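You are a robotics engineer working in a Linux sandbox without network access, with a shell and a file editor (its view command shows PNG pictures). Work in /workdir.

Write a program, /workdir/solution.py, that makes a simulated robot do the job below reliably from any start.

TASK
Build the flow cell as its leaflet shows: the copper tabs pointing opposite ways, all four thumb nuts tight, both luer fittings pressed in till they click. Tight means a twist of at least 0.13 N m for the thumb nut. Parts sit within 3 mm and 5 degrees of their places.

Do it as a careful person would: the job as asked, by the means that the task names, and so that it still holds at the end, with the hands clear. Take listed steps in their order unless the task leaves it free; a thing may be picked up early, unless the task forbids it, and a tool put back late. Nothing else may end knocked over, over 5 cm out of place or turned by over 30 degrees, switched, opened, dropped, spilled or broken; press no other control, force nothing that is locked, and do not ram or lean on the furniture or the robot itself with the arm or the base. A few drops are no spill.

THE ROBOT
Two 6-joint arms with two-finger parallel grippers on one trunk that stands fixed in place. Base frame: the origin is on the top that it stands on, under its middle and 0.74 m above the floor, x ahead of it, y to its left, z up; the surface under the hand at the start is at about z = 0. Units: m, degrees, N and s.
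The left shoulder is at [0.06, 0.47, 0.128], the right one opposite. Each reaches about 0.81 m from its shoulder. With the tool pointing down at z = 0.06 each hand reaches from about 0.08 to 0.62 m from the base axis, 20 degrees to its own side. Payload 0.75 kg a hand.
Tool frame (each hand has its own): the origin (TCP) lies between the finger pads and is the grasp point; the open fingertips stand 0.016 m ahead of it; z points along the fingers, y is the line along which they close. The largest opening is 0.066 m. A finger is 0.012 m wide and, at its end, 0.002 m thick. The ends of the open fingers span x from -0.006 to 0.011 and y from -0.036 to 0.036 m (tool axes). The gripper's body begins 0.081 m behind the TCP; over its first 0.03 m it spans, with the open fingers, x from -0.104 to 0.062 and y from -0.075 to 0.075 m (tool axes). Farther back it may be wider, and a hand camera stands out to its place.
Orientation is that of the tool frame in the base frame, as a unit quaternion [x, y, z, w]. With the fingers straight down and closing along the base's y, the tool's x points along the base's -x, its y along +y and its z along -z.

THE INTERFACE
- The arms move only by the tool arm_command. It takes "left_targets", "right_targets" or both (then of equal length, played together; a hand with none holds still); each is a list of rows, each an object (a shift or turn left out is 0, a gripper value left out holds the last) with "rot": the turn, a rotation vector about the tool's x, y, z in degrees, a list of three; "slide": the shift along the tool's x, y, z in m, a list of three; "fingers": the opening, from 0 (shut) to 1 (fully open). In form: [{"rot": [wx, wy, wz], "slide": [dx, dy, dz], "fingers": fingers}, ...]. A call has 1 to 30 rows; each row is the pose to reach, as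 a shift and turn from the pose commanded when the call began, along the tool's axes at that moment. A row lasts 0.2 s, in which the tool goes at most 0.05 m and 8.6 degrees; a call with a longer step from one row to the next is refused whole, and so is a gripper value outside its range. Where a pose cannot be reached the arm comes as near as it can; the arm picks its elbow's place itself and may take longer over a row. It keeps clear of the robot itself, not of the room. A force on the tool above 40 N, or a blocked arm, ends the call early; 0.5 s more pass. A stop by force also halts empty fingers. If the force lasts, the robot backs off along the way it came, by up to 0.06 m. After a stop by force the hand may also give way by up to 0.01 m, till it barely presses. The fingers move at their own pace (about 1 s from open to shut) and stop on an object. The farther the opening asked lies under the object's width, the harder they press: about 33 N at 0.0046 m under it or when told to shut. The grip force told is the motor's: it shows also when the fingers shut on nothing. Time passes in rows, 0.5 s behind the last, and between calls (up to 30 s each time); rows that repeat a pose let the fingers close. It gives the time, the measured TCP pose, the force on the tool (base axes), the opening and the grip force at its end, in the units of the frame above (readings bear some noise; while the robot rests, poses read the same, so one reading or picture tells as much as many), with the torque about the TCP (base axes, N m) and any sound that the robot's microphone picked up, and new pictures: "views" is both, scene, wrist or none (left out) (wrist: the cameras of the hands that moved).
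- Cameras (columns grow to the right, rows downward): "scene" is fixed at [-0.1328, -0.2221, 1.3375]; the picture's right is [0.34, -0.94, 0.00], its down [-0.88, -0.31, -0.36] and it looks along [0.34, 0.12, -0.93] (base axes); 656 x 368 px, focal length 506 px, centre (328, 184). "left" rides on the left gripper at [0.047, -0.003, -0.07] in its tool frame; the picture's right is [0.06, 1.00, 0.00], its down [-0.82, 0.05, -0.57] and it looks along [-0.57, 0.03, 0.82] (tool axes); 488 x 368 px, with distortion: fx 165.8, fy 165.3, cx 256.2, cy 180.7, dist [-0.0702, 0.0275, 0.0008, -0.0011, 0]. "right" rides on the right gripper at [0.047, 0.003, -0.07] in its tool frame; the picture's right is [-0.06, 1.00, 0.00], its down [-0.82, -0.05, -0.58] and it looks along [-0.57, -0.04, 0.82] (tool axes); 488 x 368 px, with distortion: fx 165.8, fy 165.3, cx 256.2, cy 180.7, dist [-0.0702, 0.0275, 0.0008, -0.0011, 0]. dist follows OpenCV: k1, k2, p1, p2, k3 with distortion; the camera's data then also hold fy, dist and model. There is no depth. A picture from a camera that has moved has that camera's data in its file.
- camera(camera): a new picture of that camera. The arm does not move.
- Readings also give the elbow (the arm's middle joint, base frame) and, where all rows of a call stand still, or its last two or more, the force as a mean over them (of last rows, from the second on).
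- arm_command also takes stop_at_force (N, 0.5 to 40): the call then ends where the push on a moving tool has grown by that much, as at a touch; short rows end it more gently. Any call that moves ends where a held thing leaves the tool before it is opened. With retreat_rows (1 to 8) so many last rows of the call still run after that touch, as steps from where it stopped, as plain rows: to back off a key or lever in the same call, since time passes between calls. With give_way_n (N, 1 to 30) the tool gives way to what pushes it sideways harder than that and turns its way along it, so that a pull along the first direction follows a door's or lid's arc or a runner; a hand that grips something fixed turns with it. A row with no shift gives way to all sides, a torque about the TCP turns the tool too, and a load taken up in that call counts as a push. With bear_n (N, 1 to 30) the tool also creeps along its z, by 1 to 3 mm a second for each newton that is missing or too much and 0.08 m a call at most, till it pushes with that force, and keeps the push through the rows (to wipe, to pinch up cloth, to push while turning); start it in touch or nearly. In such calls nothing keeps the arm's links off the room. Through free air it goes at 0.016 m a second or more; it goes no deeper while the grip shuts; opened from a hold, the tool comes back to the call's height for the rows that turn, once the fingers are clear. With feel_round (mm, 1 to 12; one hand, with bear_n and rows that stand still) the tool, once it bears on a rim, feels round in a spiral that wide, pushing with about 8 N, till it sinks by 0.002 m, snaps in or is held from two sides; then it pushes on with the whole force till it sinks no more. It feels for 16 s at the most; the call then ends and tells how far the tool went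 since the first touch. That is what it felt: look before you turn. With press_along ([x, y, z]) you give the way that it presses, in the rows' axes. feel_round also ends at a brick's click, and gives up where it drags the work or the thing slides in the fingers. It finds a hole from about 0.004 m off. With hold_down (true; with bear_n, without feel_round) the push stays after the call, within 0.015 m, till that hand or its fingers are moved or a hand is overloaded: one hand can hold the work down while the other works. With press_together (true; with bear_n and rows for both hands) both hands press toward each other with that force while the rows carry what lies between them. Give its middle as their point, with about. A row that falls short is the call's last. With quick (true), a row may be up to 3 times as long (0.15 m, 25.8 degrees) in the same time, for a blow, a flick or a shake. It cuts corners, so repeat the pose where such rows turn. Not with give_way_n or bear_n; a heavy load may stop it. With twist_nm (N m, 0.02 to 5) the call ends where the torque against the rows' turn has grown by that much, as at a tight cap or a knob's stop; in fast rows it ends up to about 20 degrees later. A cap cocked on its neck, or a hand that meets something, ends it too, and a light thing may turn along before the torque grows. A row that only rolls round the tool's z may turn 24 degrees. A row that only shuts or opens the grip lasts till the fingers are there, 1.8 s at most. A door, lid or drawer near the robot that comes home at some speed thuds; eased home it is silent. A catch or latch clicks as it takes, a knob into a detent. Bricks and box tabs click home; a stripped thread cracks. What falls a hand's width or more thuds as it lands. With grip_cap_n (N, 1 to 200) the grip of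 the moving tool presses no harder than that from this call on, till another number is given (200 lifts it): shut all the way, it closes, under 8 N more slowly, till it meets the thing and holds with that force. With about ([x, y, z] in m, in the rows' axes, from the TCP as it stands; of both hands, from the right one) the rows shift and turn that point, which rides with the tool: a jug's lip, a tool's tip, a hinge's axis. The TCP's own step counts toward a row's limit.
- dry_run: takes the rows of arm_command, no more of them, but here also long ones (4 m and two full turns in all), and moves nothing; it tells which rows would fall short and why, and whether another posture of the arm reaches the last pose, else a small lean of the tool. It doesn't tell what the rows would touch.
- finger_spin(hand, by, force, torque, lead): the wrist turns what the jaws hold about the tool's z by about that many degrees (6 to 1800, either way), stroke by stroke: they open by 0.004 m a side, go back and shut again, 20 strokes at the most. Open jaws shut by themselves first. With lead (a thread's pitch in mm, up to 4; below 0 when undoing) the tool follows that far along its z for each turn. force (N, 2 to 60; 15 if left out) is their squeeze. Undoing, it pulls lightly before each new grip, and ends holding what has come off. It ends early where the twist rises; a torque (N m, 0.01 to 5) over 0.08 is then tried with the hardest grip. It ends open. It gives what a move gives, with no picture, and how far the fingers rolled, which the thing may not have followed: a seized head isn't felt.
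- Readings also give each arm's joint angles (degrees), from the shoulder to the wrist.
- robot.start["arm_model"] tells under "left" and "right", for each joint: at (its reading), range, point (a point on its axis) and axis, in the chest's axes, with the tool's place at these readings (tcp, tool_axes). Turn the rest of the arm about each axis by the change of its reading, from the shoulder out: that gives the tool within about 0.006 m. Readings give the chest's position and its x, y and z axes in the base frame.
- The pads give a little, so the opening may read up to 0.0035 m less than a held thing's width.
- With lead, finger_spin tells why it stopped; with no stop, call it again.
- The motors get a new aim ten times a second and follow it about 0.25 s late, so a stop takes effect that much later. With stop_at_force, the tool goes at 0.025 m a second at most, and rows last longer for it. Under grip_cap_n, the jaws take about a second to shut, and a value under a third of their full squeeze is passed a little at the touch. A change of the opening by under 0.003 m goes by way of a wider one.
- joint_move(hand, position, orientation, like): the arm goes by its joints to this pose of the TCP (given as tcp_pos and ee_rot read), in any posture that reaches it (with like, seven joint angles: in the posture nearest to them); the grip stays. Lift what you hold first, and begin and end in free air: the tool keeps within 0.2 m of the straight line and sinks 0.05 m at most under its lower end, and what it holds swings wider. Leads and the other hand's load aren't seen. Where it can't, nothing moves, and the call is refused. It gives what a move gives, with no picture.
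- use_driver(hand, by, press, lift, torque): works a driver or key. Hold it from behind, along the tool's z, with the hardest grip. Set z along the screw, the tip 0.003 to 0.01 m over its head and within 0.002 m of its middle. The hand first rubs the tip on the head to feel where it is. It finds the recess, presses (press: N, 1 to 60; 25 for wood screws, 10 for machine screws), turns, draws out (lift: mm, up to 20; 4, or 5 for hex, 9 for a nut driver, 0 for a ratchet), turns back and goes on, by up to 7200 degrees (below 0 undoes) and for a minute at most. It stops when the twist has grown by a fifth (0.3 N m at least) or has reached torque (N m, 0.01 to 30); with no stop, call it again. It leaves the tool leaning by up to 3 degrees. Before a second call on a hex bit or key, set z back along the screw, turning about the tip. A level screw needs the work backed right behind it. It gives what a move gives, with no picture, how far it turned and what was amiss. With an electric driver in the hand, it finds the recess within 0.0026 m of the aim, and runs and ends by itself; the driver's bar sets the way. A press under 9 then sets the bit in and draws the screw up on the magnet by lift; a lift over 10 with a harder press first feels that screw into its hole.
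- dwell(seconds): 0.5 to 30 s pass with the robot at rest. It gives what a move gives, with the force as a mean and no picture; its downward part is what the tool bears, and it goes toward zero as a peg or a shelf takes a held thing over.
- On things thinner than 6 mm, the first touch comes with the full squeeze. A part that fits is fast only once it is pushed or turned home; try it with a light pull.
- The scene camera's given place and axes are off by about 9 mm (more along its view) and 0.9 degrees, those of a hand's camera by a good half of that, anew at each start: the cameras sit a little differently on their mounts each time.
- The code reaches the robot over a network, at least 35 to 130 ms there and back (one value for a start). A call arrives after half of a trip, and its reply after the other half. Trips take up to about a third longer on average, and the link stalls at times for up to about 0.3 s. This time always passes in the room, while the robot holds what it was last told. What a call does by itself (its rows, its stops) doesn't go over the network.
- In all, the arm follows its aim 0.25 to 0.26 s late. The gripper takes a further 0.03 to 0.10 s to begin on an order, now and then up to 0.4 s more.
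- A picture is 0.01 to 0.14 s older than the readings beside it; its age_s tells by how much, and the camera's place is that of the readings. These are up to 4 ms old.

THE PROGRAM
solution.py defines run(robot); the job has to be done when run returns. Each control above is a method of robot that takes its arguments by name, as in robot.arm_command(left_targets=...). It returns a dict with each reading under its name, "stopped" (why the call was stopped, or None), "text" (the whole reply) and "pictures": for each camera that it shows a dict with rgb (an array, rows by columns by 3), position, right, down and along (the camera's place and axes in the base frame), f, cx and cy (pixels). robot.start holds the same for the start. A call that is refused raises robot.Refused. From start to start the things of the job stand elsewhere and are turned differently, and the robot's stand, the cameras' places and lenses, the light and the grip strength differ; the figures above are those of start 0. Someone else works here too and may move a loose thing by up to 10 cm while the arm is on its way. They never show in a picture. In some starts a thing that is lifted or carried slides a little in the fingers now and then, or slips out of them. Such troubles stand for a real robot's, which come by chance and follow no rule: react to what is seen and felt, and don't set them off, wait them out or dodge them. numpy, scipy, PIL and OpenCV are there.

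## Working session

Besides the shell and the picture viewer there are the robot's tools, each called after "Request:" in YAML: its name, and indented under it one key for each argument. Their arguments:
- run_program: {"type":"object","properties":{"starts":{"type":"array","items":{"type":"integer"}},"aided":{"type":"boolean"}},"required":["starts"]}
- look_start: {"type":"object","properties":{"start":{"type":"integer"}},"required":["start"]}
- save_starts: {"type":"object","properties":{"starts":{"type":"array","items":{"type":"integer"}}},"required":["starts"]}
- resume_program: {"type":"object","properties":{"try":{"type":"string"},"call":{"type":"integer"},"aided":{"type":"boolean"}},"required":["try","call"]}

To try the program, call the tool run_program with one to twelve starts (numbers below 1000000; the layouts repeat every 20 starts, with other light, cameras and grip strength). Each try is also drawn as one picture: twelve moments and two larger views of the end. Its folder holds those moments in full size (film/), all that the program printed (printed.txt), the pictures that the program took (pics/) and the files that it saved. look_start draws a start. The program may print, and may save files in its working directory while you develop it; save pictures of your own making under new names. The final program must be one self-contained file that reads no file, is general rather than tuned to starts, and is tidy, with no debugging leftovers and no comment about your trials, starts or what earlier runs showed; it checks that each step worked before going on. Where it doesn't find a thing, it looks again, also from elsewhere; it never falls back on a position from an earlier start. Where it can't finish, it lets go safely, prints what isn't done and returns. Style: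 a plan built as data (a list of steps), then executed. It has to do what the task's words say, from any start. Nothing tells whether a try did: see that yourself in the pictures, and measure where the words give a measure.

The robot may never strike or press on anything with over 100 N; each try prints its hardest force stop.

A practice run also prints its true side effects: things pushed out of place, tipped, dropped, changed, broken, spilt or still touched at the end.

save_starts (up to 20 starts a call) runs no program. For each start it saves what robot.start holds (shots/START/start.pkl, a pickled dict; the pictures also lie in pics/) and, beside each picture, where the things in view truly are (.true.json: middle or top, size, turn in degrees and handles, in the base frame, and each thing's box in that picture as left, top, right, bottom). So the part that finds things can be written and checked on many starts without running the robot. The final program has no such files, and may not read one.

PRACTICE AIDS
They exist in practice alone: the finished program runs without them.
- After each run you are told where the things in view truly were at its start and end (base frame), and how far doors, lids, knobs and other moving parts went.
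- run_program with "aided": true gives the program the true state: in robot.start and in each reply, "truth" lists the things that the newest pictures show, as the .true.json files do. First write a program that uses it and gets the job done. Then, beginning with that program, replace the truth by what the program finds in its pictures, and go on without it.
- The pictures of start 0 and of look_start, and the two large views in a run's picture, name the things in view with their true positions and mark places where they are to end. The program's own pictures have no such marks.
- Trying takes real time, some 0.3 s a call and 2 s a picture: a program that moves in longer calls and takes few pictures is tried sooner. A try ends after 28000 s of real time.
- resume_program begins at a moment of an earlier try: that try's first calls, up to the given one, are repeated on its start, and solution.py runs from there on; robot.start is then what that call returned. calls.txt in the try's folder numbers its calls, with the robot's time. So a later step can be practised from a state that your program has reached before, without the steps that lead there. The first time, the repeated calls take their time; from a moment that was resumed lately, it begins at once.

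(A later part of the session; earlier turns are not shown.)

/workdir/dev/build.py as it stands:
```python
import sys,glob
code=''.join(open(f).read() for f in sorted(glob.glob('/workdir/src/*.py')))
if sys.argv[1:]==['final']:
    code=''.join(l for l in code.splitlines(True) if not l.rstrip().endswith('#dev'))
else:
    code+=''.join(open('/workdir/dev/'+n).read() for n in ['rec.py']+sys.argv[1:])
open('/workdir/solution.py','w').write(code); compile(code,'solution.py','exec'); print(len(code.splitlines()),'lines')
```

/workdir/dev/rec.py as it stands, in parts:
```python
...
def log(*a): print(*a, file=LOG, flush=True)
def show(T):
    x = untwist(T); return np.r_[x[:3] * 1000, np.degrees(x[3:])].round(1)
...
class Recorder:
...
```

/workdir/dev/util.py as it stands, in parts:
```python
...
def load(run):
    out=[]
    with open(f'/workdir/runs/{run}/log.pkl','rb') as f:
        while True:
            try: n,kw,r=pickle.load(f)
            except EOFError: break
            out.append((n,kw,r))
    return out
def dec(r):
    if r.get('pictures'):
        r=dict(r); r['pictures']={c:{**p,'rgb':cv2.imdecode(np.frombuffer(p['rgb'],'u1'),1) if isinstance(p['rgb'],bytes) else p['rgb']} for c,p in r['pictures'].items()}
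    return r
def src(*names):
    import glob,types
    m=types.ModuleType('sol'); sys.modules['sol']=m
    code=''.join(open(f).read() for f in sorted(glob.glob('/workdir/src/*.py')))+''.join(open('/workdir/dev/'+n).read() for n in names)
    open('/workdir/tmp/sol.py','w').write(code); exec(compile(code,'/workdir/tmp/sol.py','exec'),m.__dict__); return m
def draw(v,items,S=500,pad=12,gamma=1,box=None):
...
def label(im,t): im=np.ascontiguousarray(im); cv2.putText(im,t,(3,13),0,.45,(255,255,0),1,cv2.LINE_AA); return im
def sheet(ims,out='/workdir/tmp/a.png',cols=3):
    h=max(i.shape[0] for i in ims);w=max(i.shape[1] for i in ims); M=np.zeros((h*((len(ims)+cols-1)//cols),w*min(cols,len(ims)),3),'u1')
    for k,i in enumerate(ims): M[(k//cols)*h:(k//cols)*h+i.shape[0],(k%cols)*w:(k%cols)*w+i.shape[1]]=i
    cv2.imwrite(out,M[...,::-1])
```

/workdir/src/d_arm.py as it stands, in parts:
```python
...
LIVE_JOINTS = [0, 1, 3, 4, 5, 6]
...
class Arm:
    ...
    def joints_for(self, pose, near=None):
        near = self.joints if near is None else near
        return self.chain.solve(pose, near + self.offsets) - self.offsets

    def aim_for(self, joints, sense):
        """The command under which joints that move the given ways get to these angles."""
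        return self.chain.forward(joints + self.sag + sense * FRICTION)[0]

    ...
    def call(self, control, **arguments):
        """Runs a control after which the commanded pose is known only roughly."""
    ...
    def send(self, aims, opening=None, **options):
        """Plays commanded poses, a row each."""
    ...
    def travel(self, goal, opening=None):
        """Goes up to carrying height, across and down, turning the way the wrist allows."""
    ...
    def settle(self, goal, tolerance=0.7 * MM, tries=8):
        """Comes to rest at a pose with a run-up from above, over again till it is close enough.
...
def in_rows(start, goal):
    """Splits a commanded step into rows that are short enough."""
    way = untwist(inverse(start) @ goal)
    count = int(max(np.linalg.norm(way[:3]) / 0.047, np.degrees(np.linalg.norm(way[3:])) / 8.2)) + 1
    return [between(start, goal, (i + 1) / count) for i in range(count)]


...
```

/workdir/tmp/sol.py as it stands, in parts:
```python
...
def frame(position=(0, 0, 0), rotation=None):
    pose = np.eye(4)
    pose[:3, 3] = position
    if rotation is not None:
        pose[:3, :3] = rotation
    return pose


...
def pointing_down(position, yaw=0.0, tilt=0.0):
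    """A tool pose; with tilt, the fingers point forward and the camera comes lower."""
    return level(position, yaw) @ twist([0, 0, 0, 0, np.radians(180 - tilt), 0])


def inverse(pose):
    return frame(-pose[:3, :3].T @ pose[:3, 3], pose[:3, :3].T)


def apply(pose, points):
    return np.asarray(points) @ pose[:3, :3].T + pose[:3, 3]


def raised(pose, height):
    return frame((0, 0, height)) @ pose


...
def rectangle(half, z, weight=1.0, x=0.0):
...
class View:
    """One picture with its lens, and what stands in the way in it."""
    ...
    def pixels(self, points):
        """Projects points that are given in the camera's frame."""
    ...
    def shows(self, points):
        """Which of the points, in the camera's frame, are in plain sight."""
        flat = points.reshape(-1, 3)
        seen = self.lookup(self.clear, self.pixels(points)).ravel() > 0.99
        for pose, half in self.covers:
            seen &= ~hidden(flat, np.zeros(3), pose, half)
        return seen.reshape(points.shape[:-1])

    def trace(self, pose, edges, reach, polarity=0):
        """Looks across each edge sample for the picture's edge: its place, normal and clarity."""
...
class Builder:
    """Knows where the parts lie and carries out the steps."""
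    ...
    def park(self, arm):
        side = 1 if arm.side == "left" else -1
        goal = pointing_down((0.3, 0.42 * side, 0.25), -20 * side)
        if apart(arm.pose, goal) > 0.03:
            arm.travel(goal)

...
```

```bash
cd /workdir; for R in $(ls -d runs/* | tail -1); do echo $R; grep -vE "learn|  ->|camera|settle" $R/trace.txt | cut -c1-400; done
```

```text
runs/012_start1
dict_keys(['stopped', 'text', 'clock', 'left_tcp_pos', 'left_ee_rot', 'left_wrist_force', 'left_torque', 'left_grip_width', 'left_grip_force', 'left_joint angles', 'left_elbow', 'right_tcp_pos', 'right_ee_rot', 'right_wrist_force', 'right_torque', 'right_grip_width', 'right_grip_force', 'right_joint angles', 'right_elbow', 'chest position', 'chest axes', 'taken', 'truth', 'pictures', 'arm_model'])
   at grip [-0.6 -1.2 -1.   0.3 -0.1 -0.3]
   width 0.0254 29.0
   load 0.92 31 [ 1.3  0.1  1.2 -0.   3.7  0.1]
   load 0.92 31 [ 0.2  0.1  0.3 -0.1  0.1  0.1]
   load 0.95 30 [ 0.  -0.   0.1 -0.1  0.3  0.2]
before [ 3.2  1.4  8.6  0.1 -0.3  0.4] [-0.4, -1.8, 1.5] clock 244.2
      truth cell base [0.239, -0.125, 0.041] -89.0 0 [0.0, 0.082]
      truth carbon felt block [0.241, -0.128, 0.056] -89.0 5 [0.05, 0.061]
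   # 20 arm_command the right tool went since the first touch: [-0.0016, -0.0018, -0.0007]
   load 0.92 31 [-0.1  0.1 -0.   0.1  0.1 -0.2]
FELT ROUND [ 3.6  0.8  7.7  1.   0.9 -0.2] [3.7, 7.3, 5.9] clock 261.9
      truth cell base [0.239, -0.125, 0.041] -89.0 0 [0.0, 0.082]
      truth carbon felt block [0.24, -0.129, 0.055] -89.0 3 [0.05, 0.06]
   load 0.91 31 [ 0.1 -0.1  0.1  0.1 -0.2  0.1]
before [-1.4  0.6 10.7  0.  -0.3  0.2] [-0.3, 1.0, 2.4] clock 269.3
      truth cell base [0.239, -0.125, 0.041] -89.0 0 [0.0, 0.082]
      truth carbon felt block [0.24, -0.123, 0.058] -89.0 4 [0.052, 0.063]
   # 27 arm_command the right tool went since the first touch: [-0.0013, -0.0018, -0.0007]
   load 0.91 26 [ 0.2 -0.   0.3 -0.1  0.3  0.1]
FELT ROUND [ 1.6 -0.4  7.8  0.3  0.2  0.5] [2.7, 8.5, 7.0] clock 286.9
      truth cell base [0.239, -0.125, 0.041] -89.0 0 [0.0, 0.082]
      truth carbon felt block [0.239, -0.126, 0.055] -89.0 3 [0.05, 0.06]
   load 0.92 31 [ 0.1  0.5  0.4  0.2 -0.9 -0.9]
before [ 3.4 -1.6 12.1 -5.9  3.5 -0.8] [0.1, 0.9, 1.1] clock 294.6
      truth cell base [0.239, -0.125, 0.041] -89.0 0 [0.0, 0.082]
      truth carbon felt block [0.237, -0.128, 0.058] -89.0 6 [0.053, 0.064]
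   load 0.94 22 [-0.2 -0.2 -0.5  0.2  0.9 -0.2]
CORNER [ 2.8 -1.1  7.3 -0.   1.4 -0.3] [-4.3, -10.9, 16.9] clock 297.6
      truth cell base [0.239, -0.125, 0.041] -89.0 0 [0.0, 0.082]
      truth carbon felt block [0.239, -0.127, 0.054] -89.0 2 [0.05, 0.059]
   load 0.95 21 [ 0.1  0.2 -0.  -0.   0.5 -0.1]
before [ 2.2 -3.1 11.1 -6.1  5.   0. ] [1.5, 1.1, 2.3] clock 305.1
      truth cell base [0.239, -0.125, 0.041] -89.0 0 [0.0, 0.082]
      truth carbon felt block [0.237, -0.127, 0.058] -88.0 6 [0.053, 0.064]
   load 0.9 31 [ 0.3  0.1  0.8 -0.1 -0.7  0.4]
CORNER [ 2.4 -2.3  8.3 -0.5 -0.1  0.9] [-6.7, -12.9, 17.8] clock 308.1
      truth cell base [0.239, -0.125, 0.041] -89.0 0 [0.0, 0.082]
      truth carbon felt block [0.238, -0.126, 0.055] -88.0 3 [0.05, 0.059]
   load 0.9 21 [-0.3 -0.  -0.6  0.1  0.7 -0.3]
before [ 0.9 -5.2  9.8 -6.   5.3 -0.1] [1.8, 0.1, 2.9] clock 315.5
      truth cell base [0.239, -0.125, 0.041] -89.0 0 [0.0, 0.082]
      truth carbon felt block [0.235, -0.126, 0.057] -88.0 7 [0.051, 0.063]
   load 0.92 21 [ 0.1  0.  -0.   0.1  0.2 -0. ]
CORNER [ 0.7 -5.2  7.7 -0.4  0.7  0.3] [-4.5, -10.8, 17.7] clock 318.6
      truth cell base [0.239, -0.125, 0.041] -89.0 0 [0.0, 0.082]
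      truth carbon felt block [0.235, -0.126, 0.055] -88.0 3 [0.05, 0.059]
   load 0.95 21 [-0.1  0.1 -0.2 -0.   0.5 -0. ]
before [ 2.6 -4.5 11.8 -5.8  5.2 -0.1] [1.6, 0.4, 2.5] clock 326.1
      truth cell base [0.239, -0.125, 0.041] -89.0 0 [0.0, 0.082]
      truth carbon felt block [0.236, -0.128, 0.059] -88.0 7 [0.053, 0.065]
   load 0.93 31 [ 0.6  0.4  1.1 -0.4 -1.4  0.6]
CORNER [ 4.9 -2.6  8.8 -0.8 -1.   0.7] [-4.6, -10.7, 16.3] clock 329.2
      truth cell base [0.239, -0.125, 0.041] -89.0 0 [0.0, 0.082]
      truth carbon felt block [0.237, -0.129, 0.055] -88.0 3 [0.05, 0.06]
      truth cell base [0.239, -0.125, 0.041] -89.0 0 [0.0, 0.082]
      truth carbon felt block [0.236, -0.129, 0.054] -88.0 0 [0.051, 0.058]
```

```bash
cd /workdir && sed -n 2,75p runs/012_start1/trace.txt | cut -c1-170; cd dev; python3 - <<'E'
from util import *
m=src(); L=load('012_start1'); F=[]
f=open('../runs/012_start1/fits.pkl','rb')
while True:
    try: F.append(pickle.load(f))
    except EOFError: break
ims=[]
for e in [e for e in F if e[1]=='felt'][3:9]:
    v=m.View(dec(L[e[0][0]][2])['pictures'][e[0][1]])
    ims.append(label(draw(v,[(e[3],e[4])],S=600,pad=18,gamma=.6),str(e[0])))
sheet(ims)
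E
```

```text
   # 2 camera right
   learn felt 0.98 38 innov [ 3.9  0.3 -4.  -0.4 -0.2 -0.4] offs [ 0.5  0.  -0.1 -1.   0.5  0. ] sd [0.4 0.1 1. ]
      -> [ 438.5 -273.6   14.4  -90.4    0. ]
   # 4 camera right
   learn felt 0.97 38 innov [-0.5 -0.2 -0.4  0.  -0.   0.1] offs [ 0.4 -0.  -0.1 -0.9  0.6 -0. ] sd [0.3 0.1 0.5]
      -> [ 438.2 -273.2   14.3  -90.2    0. ]
   settle 0 [-0.9  1.  -1. ] -0.0
   settle 1 [-1.3  0.8 -0.3] -0.0
   settle 2 [0.4 1.7 0.1] -0.2
   settle 3 [0.1 1.7 1.9] -0.2
   settle 4 [1.5 0.9 0.9] -0.0
   at grip [-0.6 -1.2 -1.   0.3 -0.1 -0.3]
   width 0.0254 29.0
   # 13 camera right
   load 0.92 31 [ 1.3  0.1  1.2 -0.   3.7  0.1]
   learn cell 0.94 122 innov [-0.9  0.7  3.4 -0.1  0.6  0.3] offs [ 0.5  0.2  0.1 -1.   0.6  0. ] sd [0.1 0.1 0.4]
      -> [ 235.6 -124.7    0.8  -88.6    0.3]
   # 15 camera right
   load 0.92 31 [ 0.2  0.1  0.3 -0.1  0.1  0.1]
   learn frame 1.0 79 innov [ 0.6  0.3 -0.9 -0.  -0.3  0.1] offs [ 0.5  0.1  0.1 -1.   0.5  0. ] sd [0.1 0.1 0.2]
      -> [ 235.8 -124.9   43.5  -88.5    0.2]
   settle 0 [ 1.3 -2.1 -0.7] 0.1
   settle 1 [-0.4 -1.   0.1] -0.3
   settle 2 [ 0.5 -1.9 -2.7] 0.1
   # 19 camera right
   load 0.95 30 [ 0.  -0.   0.1 -0.1  0.3  0.2]
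   learn frame 0.9 60 innov [ 0.1 -0.1 -0.1  0.  -0.  -0. ] offs [ 0.5  0.1  0.1 -0.9  0.5  0. ] sd [0.1 0.1 0.1]
      -> [ 235.8 -125.    43.5  -88.5    0.2]
before [ 3.2  1.4  8.6  0.1 -0.3  0.4] [-0.4, -1.8, 1.5] clock 244.2
      truth cell base [0.239, -0.125, 0.041] -89.0 0 [0.0, 0.082]
      truth carbon felt block [0.241, -0.128, 0.056] -89.0 5 [0.05, 0.061]
   # 20 arm_command the right tool went since the first touch: [-0.0016, -0.0018, -0.0007]
   # 21 camera right
   load 0.92 31 [-0.1  0.1 -0.   0.1  0.1 -0.2]
   learn frame 0.94 63 innov [-0.1 -0.5 -0.2 -0.   0.  -0. ] offs [ 0.4  0.1  0.  -0.9  0.6 -0. ] sd [0.1 0.1 0.1]
      -> [ 235.8 -125.    43.5  -88.6    0.2]
FELT ROUND [ 3.6  0.8  7.7  1.   0.9 -0.2] [3.7, 7.3, 5.9] clock 261.9
      truth cell base [0.239, -0.125, 0.041] -89.0 0 [0.0, 0.082]
      truth carbon felt block [0.24, -0.129, 0.055] -89.0 3 [0.05, 0.06]
   settle 0 [-2.  -3.5 -3. ] 0.5
   settle 1 [ 0.6 -2.6 -1.7] 0.0
   settle 2 [-0.8  0.4 -0.3] 0.0
   # 26 camera right
   load 0.91 31 [ 0.1 -0.1  0.1  0.1 -0.2  0.1]
   learn frame 0.91 69 innov [ 0.1 -0.3  0.1 -0.  -0.  -0. ] offs [ 0.4  0.1  0.  -1.   0.5 -0.1] sd [0.1 0.1 0.1]
      -> [ 235.8 -125.    43.5  -88.5    0.2]
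before [-1.4  0.6 10.7  0.  -0.3  0.2] [-0.3, 1.0, 2.4] clock 269.3
      truth cell base [0.239, -0.125, 0.041] -89.0 0 [0.0, 0.082]
      truth carbon felt block [0.24, -0.123, 0.058] -89.0 4 [0.052, 0.063]
   # 27 arm_command the right tool went since the first touch: [-0.0013, -0.0018, -0.0007]
   # 28 camera right
   load 0.91 26 [ 0.2 -0.   0.3 -0.1  0.3  0.1]
   learn frame 0.85 63 innov [-0.7  0.4  0.2  0.   0.1  0. ] offs [ 0.4  0.1  0.1 -1.   0.5 -0.1] sd [0.1 0.1 0.1]
      -> [ 235.8 -125.    43.5  -88.5    0.3]
FELT ROUND [ 1.6 -0.4  7.8  0.3  0.2  0.5] [2.7, 8.5, 7.0] clock 286.9
      truth cell base [0.239, -0.125, 0.041] -89.0 0 [0.0, 0.082]
      truth carbon felt block [0.239, -0.126, 0.055] -89.0 3 [0.05, 0.06]
   settle 0 [ 0.5 -5.5 -4.6] 0.1
   settle 1 [-0.9 -4.7 -3.3] 0.2
   settle 2 [-1.5 -4.6 -2.7] -0.0
   # 33 camera right
   load 0.92 31 [ 0.1  0.5  0.4  0.2 -0.9 -0.9]
   learn frame 1.0 64 innov [ 0.6 -0.5 -0.1 -0.  -0.  -0. ] offs [ 0.4  0.1  0.  -0.9  0.5 -0.2] sd [0.1 0.1 0.1]
      -> [ 235.8 -125.    43.5  -88.6    0.3]
before [ 3.4 -1.6 12.1 -5.9  3.5 -0.8] [0.1, 0.9, 1.1] clock 294.6
      truth cell base [0.239, -0.125, 0.041] -89.0 0 [0.0, 0.082]
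      truth carbon felt block [0.237, -0.128, 0.058] -89.0 6 [0.053, 0.064]
   # 35 camera right
   load 0.94 22 [-0.2 -0.2 -0.5  0.2  0.9 -0.2]
   learn frame 0.92 60 innov [-0.6  0.8 -0.   0.1  0.  -0. ] offs [ 0.3  0.1  0.2 -0.6  0.5 -0.3] sd [0.1 0.1 0.1]
      -> [ 235.8 -124.8   43.5  -88.6    0.4]
CORNER [ 2.8 -1.1  7.3 -0.   1.4 -0.3] [-4.3, -10.9, 16.9] clock 297.6
      truth cell base [0.239, -0.125, 0.041] -89.0 0 [0.0, 0.082]
      truth carbon felt block [0.239, -0.127, 0.054] -89.0 2 [0.05, 0.059]
```

View /workdir/tmp/a.png

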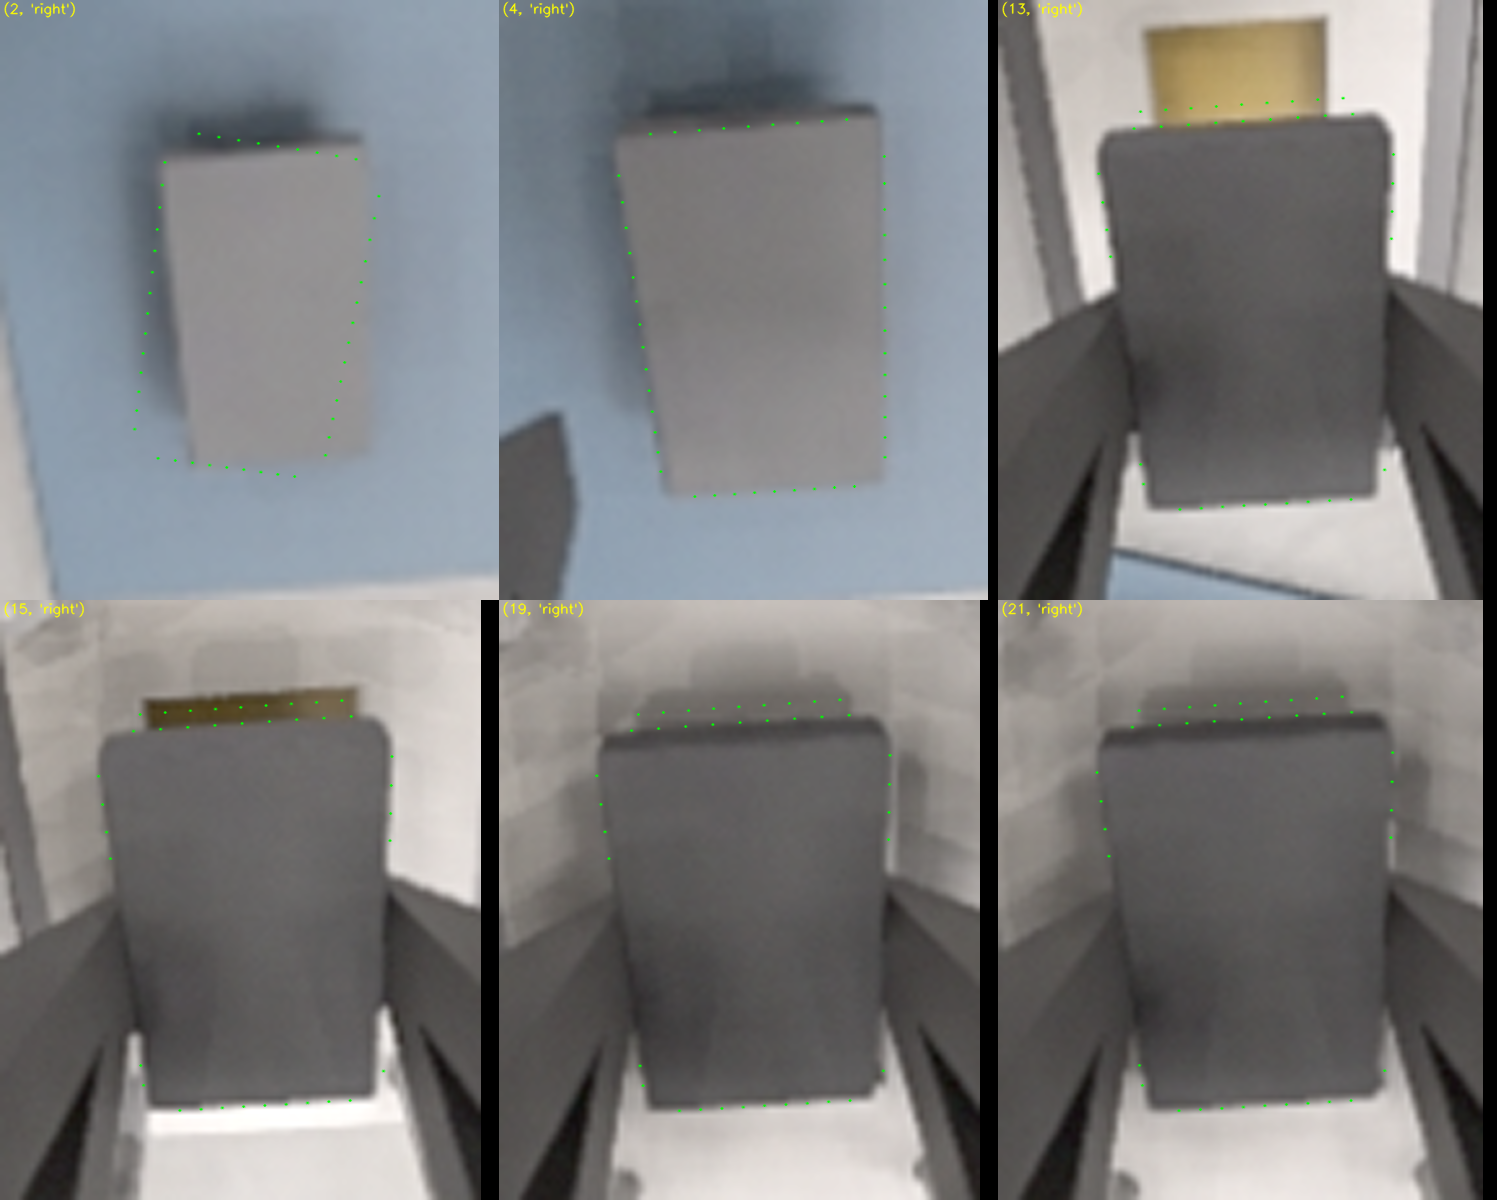

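```bash
cd /workdir && cat > dev/e5.py <<'E'

def run(robot):
    robot = Recorder(robot); np.set_printoptions(precision=2)
    b = Builder(robot); b.park(b.arms[0]); arm = b.arms[1]
    goal = pointing_down((0.3, -0.03, 0.11), 90)
    arm.travel(goal); arm.settle(goal, tries=2)
    joints = arm.joints_for(goal); rise = arm.joints_for(raised(goal, 0.01), joints) - joints
    side = np.where(np.abs(rise) > np.radians(0.25), np.sign(rise), 1)
    def trial(name, shares, least, n=8, lead=1):
        run_up = rise + side * np.maximum(np.radians(least) - np.abs(rise), 0); M = []
        for k in range(n):
            aims = [arm.aim]
            for i, share in enumerate(shares):
                sense = side if share == 1 else -side
                if least == 0: sense = np.where(np.abs(rise) > np.radians(0.25), sense, 0)
                aims += in_rows(aims[-1], arm.aim_for(joints + share * run_up, sense))
            arm.send(aims[1:]); M.append(np.r_[show(inverse(goal) @ arm.pose), np.array(arm.reply["right_joint angles"])[LIVE_JOINTS]])
        M = np.array(M); log(name, "mean", M.mean(0)[:6], "sd", M.std(0)); log(M[:, :2].T); return aims[-1]
    trial("A", (1, 1, .66, .33, 0, 0), .6)
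    trial("B slow", (1, 1, .85, .7, .55, .4, .27, .15, .06, 0, 0), .6)
    trial("C fast", (1, 1, 0, 0), .6)
    trial("D vertical", (1, 1, .66, .33, 0, 0), 0)
    trial("E long", (1, 1, .66, .33, 0, 0), 1.5)
    trial("F ease", (1, 1, .5, .2, .07, .02, 0, 0, 0), .6)
    for k in range(4):
        arm.call("dwell", seconds=1); log("dwell", show(inverse(goal) @ arm.pose))
    a = trial("A", (1, 1, .66, .33, 0, 0), .6, 1)
    for axis in (0, 1):
        for k in range(8):
            a = a @ frame(np.eye(3)[axis] * 0.0007); arm.send([a]); log("step", axis, show(inverse(goal) @ arm.pose))
    t = robot.clock; arm.call("joint_move", hand="right", position=goal[:3, 3].tolist(), orientation=Rotation.from_matrix(goal[:3, :3]).as_quat().tolist()); log("joint_move", robot.clock - t, show(inverse(goal) @ arm.pose))
E
python3 dev/build.py e5.py
```

```text
1165 lines
```

Request:
run_program:
  starts: [1]
  aided: true

```text
start 1: the program ran to its end; ended at 132 s after 74 calls; force stops 0; side effects: none; picture: runs/013_start1/film.png
truly, at the start (base frame, m): cell base middle [0.239, -0.125, 0.041], turned -89.0 degrees; copper collector middle [0.234, 0.219, 0.016], turned 70.0 degrees; graphite electrode middle [0.26, -0.275, 0.018], turned -90.0 degrees; gasket middle [0.273, 0.062, 0.016], turned -110.0 degrees; flow frame middle [0.188, 0.092, 0.019], turned -110.0 degrees; membrane plate middle [0.26, -0.4, 0.016], turned -90.0 degrees; flow frame middle [0.35, -0.275, 0.019], turned -90.0 degrees; gasket middle [0.4, 0.149, 0.016], turned -110.0 degrees; graphite electrode middle [0.357, 0.031, 0.018], turned -110.0 degrees; copper collector middle [0.35, -0.41, 0.016], turned -90.0 degrees; end plate middle [0.315, 0.179, 0.02], turned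 -110.0 degrees; carbon felt block middle [0.44, -0.275, 0.019], turned -90.0 degrees; thumb nut middle [0.395, -0.177, 0.008], turned 164.0 degrees; thumb nut middle [0.465, -0.164, 0.008], turned 155.0 degrees; thumb nut middle [0.319, -0.175, 0.008], turned 44.0 degrees; thumb nut middle [0.365, -0.112, 0.008], turned 125.0 degrees
truly, at the end (base frame, m): cell base middle [0.239, -0.125, 0.041], turned -89.0 degrees; copper collector middle [0.234, 0.219, 0.016], turned 70.0 degrees; graphite electrode middle [0.26, -0.275, 0.018], turned -90.0 degrees; gasket middle [0.273, 0.062, 0.016], turned -110.0 degrees; flow frame middle [0.188, 0.092, 0.019], turned -110.0 degrees; membrane plate middle [0.26, -0.4, 0.016], turned -90.0 degrees; flow frame middle [0.35, -0.275, 0.019], turned -90.0 degrees; gasket middle [0.4, 0.149, 0.016], turned -110.0 degrees; graphite electrode middle [0.357, 0.031, 0.018], turned -110.0 degrees; copper collector middle [0.35, -0.41, 0.016], turned -90.0 degrees; end plate middle [0.315, 0.179, 0.02], turned -110.0 degrees; carbon felt block middle [0.44, -0.275, 0.019], turned -90.0 degrees; thumb nut middle [0.395, -0.177, 0.008], turned 164.0 degrees; thumb nut middle [0.465, -0.164, 0.008], turned 155.0 degrees; thumb nut middle [0.319, -0.175, 0.008], turned 44.0 degrees; thumb nut middle [0.365, -0.112, 0.008], turned 125.0 degrees
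```

```bash
cd /workdir; for R in $(ls -d runs/* | tail -1); do echo $R; cat $R/trace.txt | cut -c1-400; done
```

```text
runs/013_start1
   settle 0 [ 1.3  1.  -2.2] -0.2
   settle 1 [ 1.   0.1 -0.7] 0.1
A mean [ 0.36 -0.69  1.11 -0.08  0.1  -0.16] sd [0.53 0.87 1.17 0.08 0.12 0.07 0.13 0.17 0.35 0.09 0.27 0.11]
[[-0.1  1.2  0.5  0.9 -0.5  0.7  0.2  0. ]
 [-2.3 -1.6 -0.3  0.1  0.2 -1.  -0.9  0.3]]
B slow mean [ 0.09 -0.49  0.82 -0.1   0.11 -0.08] sd [0.43 0.37 1.17 0.12 0.2  0.13 0.07 0.18 0.17 0.11 0.19 0.12]
[[ 0.4  0.   0.2  0.4  0.7 -0.  -0.2 -0.8]
 [ 0.  -0.7 -1.1 -0.6 -0.8 -0.5 -0.  -0.2]]
C fast mean [ 0.6  -1.45 -1.15  0.    0.19  0.16] sd [1.15 0.98 0.91 0.13 0.06 0.07 0.16 0.16 0.23 0.13 0.15 0.19]
[[-0.7 -1.2  1.   0.8  0.   2.6  0.7  1.6]
 [-0.8 -1.2 -0.7 -0.3 -2.  -3.7 -1.5 -1.4]]
D vertical mean [ 0.62 -1.04  1.15 -0.07  0.18  0.15] sd [0.47 0.71 1.53 0.08 0.07 0.05 0.08 0.1  0.34 0.   0.25 0.07]
[[ 0.6  0.5  1.2  0.9  0.9 -0.2  1.1  0. ]
 [-2.4 -1.9 -0.6 -0.6 -0.8 -1.3 -0.3 -0.4]]
E long mean [ 0.5  -0.65 -0.01  0.1  -0.05 -0.04] sd [0.84 1.01 0.56 0.07 0.11 0.17 0.12 0.18 0.24 0.07 0.11 0.16]
[[-0.3  0.2  0.9 -0.6 -0.1  0.7  1.   2.2]
 [-0.3 -0.1 -3.  -1.  -0.3  0.6 -1.  -0.1]]
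F ease mean [ 0.88 -0.96  2.52 -0.05  0.29 -0.12] sd [0.53 0.69 1.76 0.11 0.11 0.14 0.07 0.13 0.32 0.08 0.23 0.17]
[[ 1.6  0.1  1.2  0.6  0.6  0.6  1.7  0.6]
 [-0.3 -1.9 -0.3 -0.4 -2.1 -0.7 -0.6 -1.4]]
dwell [ 0.8 -1.4  0.1 -0.   0.2  0.2]
dwell [ 0.8 -1.3  0.6 -0.1  0.2  0.2]
dwell [ 1.  -1.3  0.9 -0.1  0.2  0.2]
dwell [ 1.2 -1.5  1.1 -0.1  0.2  0.2]
A mean [ 2.7 -1.2  6.8 -0.2  0.8 -0.4] sd [0. 0. 0. 0. 0. 0. 0. 0. 0. 0. 0. 0.]
[[ 2.7]
 [-1.2]]
step 0 [ 2.9 -1.2  7.  -0.3  0.8 -0.4]
step 0 [ 4.  -0.8  8.4 -0.4  1.1 -0.3]
step 0 [ 4.1 -0.8  8.5 -0.4  1.1 -0.3]
step 0 [ 4.2 -0.8  8.7 -0.4  1.1 -0.3]
step 0 [ 4.6 -0.8  9.3 -0.5  1.1 -0.3]
step 0 [ 5.  -0.5 10.7 -0.5  1.3 -0.3]
step 0 [ 5.7 -0.2 11.  -0.6  1.4 -0.3]
step 0 [ 7.7 -0.6 14.4 -0.7  1.7 -0.3]
step 1 [ 7.8 -0.6 14.4 -0.7  1.7 -0.3]
step 1 [ 7.8 -0.7 14.4 -0.7  1.7 -0.3]
step 1 [ 8.7 -0.1 16.1 -0.8  1.9 -0.3]
step 1 [ 8.8  0.  16.2 -0.8  1.9 -0.3]
step 1 [ 8.8  0.  16.2 -0.8  1.9 -0.3]
step 1 [ 9.3  0.1 16.9 -0.8  1.8 -0.3]
step 1 [ 9.4  0.1 16.9 -0.8  1.8 -0.3]
step 1 [ 9.4  0.2 16.8 -0.8  1.9 -0.3]
joint_move 0.9000000000000057 [ 5.2 -0.2  8.9 -0.5  1.3  0.2]
```

```bash
cd /workdir/dev && cat >> util.py <<'E'
def fits(run):
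    F=[]; f=open(f'/workdir/runs/{run}/fits.pkl','rb')
    while True:
        try: F.append(pickle.load(f))
        except EOFError: return F
E
python3 - <<'E'
from util import *
m=src(); np.set_printoptions(precision=2,suppress=True,linewidth=200)
def sides(v,P,half,z):
    E=m.rectangle(half,z); E=E[v.shows(m.apply(P,E[None,:,:3]))[0]]
    found,normal,cl=v.trace(P,E,2); out=[]
    px=v.pixels(m.apply(P,E[:,:3])); outw=np.c_[E[:,4],-E[:,3],0*E[:,0]]
    s=((v.pixels(m.apply(P,E[:,:3]+1e-4*outw))-px)*normal).sum(1)*10
    d=((found-px)*normal).sum(1)/s
    for o in((1,0),(-1,0),(0,1),(0,-1)):
        k=(outw[:,:2]@o>.9)&(cl>.5); out.append(np.median(d[k]) if k.any() else np.nan)
    return np.array(out)
for run in('011_start1','011_start2','009_start0'):
    L=load(run); F=fits(run); seen={}
    for e in F:
        if e[1] in('felt','frame') and e[5]>.85: seen[e[0],e[1]]=e
    k=0
    for (tag,kind),e in seen.items():
        if e[3][2,3]<.1 and kind=='felt': continue
        v=m.View(dec(L[tag[0]][2])['pictures'][tag[1]])
        if kind=='felt' and np.linalg.norm(e[3][:3,3])>.11: print(run,tag,'felt',sides(v,e[3],m.FELT,.007),'dz',(m.inverse(e[2])@e[3])[2,3]*1e3)
        if kind=='frame' and k<4: k+=1; print(run,tag,'window',sides(v,e[3],m.WINDOW,.008),'outer',sides(v,e[3],m.PLATE,.008))
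E
grep -A8 "STEP felt" ../runs/011_start*/trace.txt | grep -E "learn|->"
```

```text
011_start1 (81, 'right') window [-0.14 -0.3  -0.56 -0.45] outer [ 0.    0.01 -0.01  0.01]
011_start1 (83, 'right') window [-0.09 -0.25 -0.41 -0.27] outer [0.   0.09 0.01 0.02]
011_start1 (88, 'right') window [-0.02 -0.07  0.03  0.05] outer [0.01 0.02 0.01 0.01]
011_start1 (91, 'right') window [-0.   -0.11  0.01  0.03] outer [ 0.01  0.02 -0.    0.03]
011_start1 (152, 'right') felt [-0.51 -0.03 -0.39 -0.48] dz -3.598744079606031
011_start1 (154, 'right') felt [-0.11  0.05 -0.31 -0.06] dz -0.9449724906140239
011_start2 (159, 'right') window [-0.35 -0.15 -0.66 -0.25] outer [ 0.07 -0.06  0.06  0.07]
011_start2 (161, 'right') window [-0.13 -0.22 -0.3  -0.3 ] outer [ 0.17 -0.01  0.02  0.09]
011_start2 (166, 'right') window [-0.04 -0.08 -0.03 -0.17] outer [ 0.53  0.17 -0.01  0.03]
011_start2 (172, 'right') window [-0.05 -0.06 -0.02 -0.17] outer [ 0.42  0.11  0.01 -0.  ]
011_start2 (248, 'right') felt [-0.33 -0.08 -0.08 -0.5 ] dz -2.4484142579947465
011_start2 (250, 'right') felt [-0.03  0.01  0.1   0.02] dz 0.7383322924206515
009_start0 (95, 'left') window [-0.09 -0.26 -0.47 -0.41] outer [-0.01  0.05  0.09  0.1 ]
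009_start0 (97, 'left') window [-0.22 -0.07 -0.49 -0.37] outer [-0.06  0.17  0.06  0.04]
009_start0 (100, 'left') window [-0.22 -0.05 -0.35 -0.07] outer [0.1  0.09 0.03 0.05]
009_start0 (104, 'left') window [-0.09 -0.04 -0.1   0.02] outer [-0.01 -0.02  0.03 -0.01]
009_start0 (198, 'right') felt [ 0.   -0.1  -0.02 -0.07] dz -2.5423775798131265
009_start0 (200, 'right') felt [ 0.06  0.23 -0.16 -0.2 ] dz -0.07113158831457966
009_start0 (208, 'right') felt [-0.05  0.06  0.34  0.07] dz 0.8831867418694628
../runs/011_start1/trace.txt-   learn felt 0.98 38 innov [ 4.6 -0.7 -3.6 -0.4 -0.2 -0.6] offs [ 0.5  0.  -0.1 -1.   0.5  0. ] sd [0.5 0.2 1.1]
../runs/011_start1/trace.txt-      -> [ 437.4 -274.4   14.4  -90.6    0. ]
../runs/011_start1/trace.txt-   learn felt 1.0 38 innov [-0.9 -0.3 -0.9  0.  -0.1  0.4] offs [ 0.4 -0.1 -0.1 -0.8  0.6 -0.1] sd [0.3 0.1 0.5]
../runs/011_start1/trace.txt-      -> [ 437.  -273.5   14.3  -90.2    0. ]
../runs/011_start2/trace.txt-   learn felt 0.92 38 innov [ 4.2 -0.4 -2.4 -0.2 -0.3 -1.9] offs [-0.3 -0.2 -0.2  2.7 -1.6  0. ] sd [0.5 0.2 1.1]
../runs/011_start2/trace.txt-      -> [ 349.7 -183.2   14.6  -91.9    0. ]
../runs/011_start2/trace.txt-   learn felt 0.99 38 innov [ 0.1  0.1  0.7  0.   0.  -0.6] offs [-0.3 -0.1 -0.2  2.7 -1.7  0. ] sd [0.3 0.1 0.5]
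../runs/011_start2/trace.txt-      -> [ 349.7 -183.4   14.7  -92.5    0. ]
```

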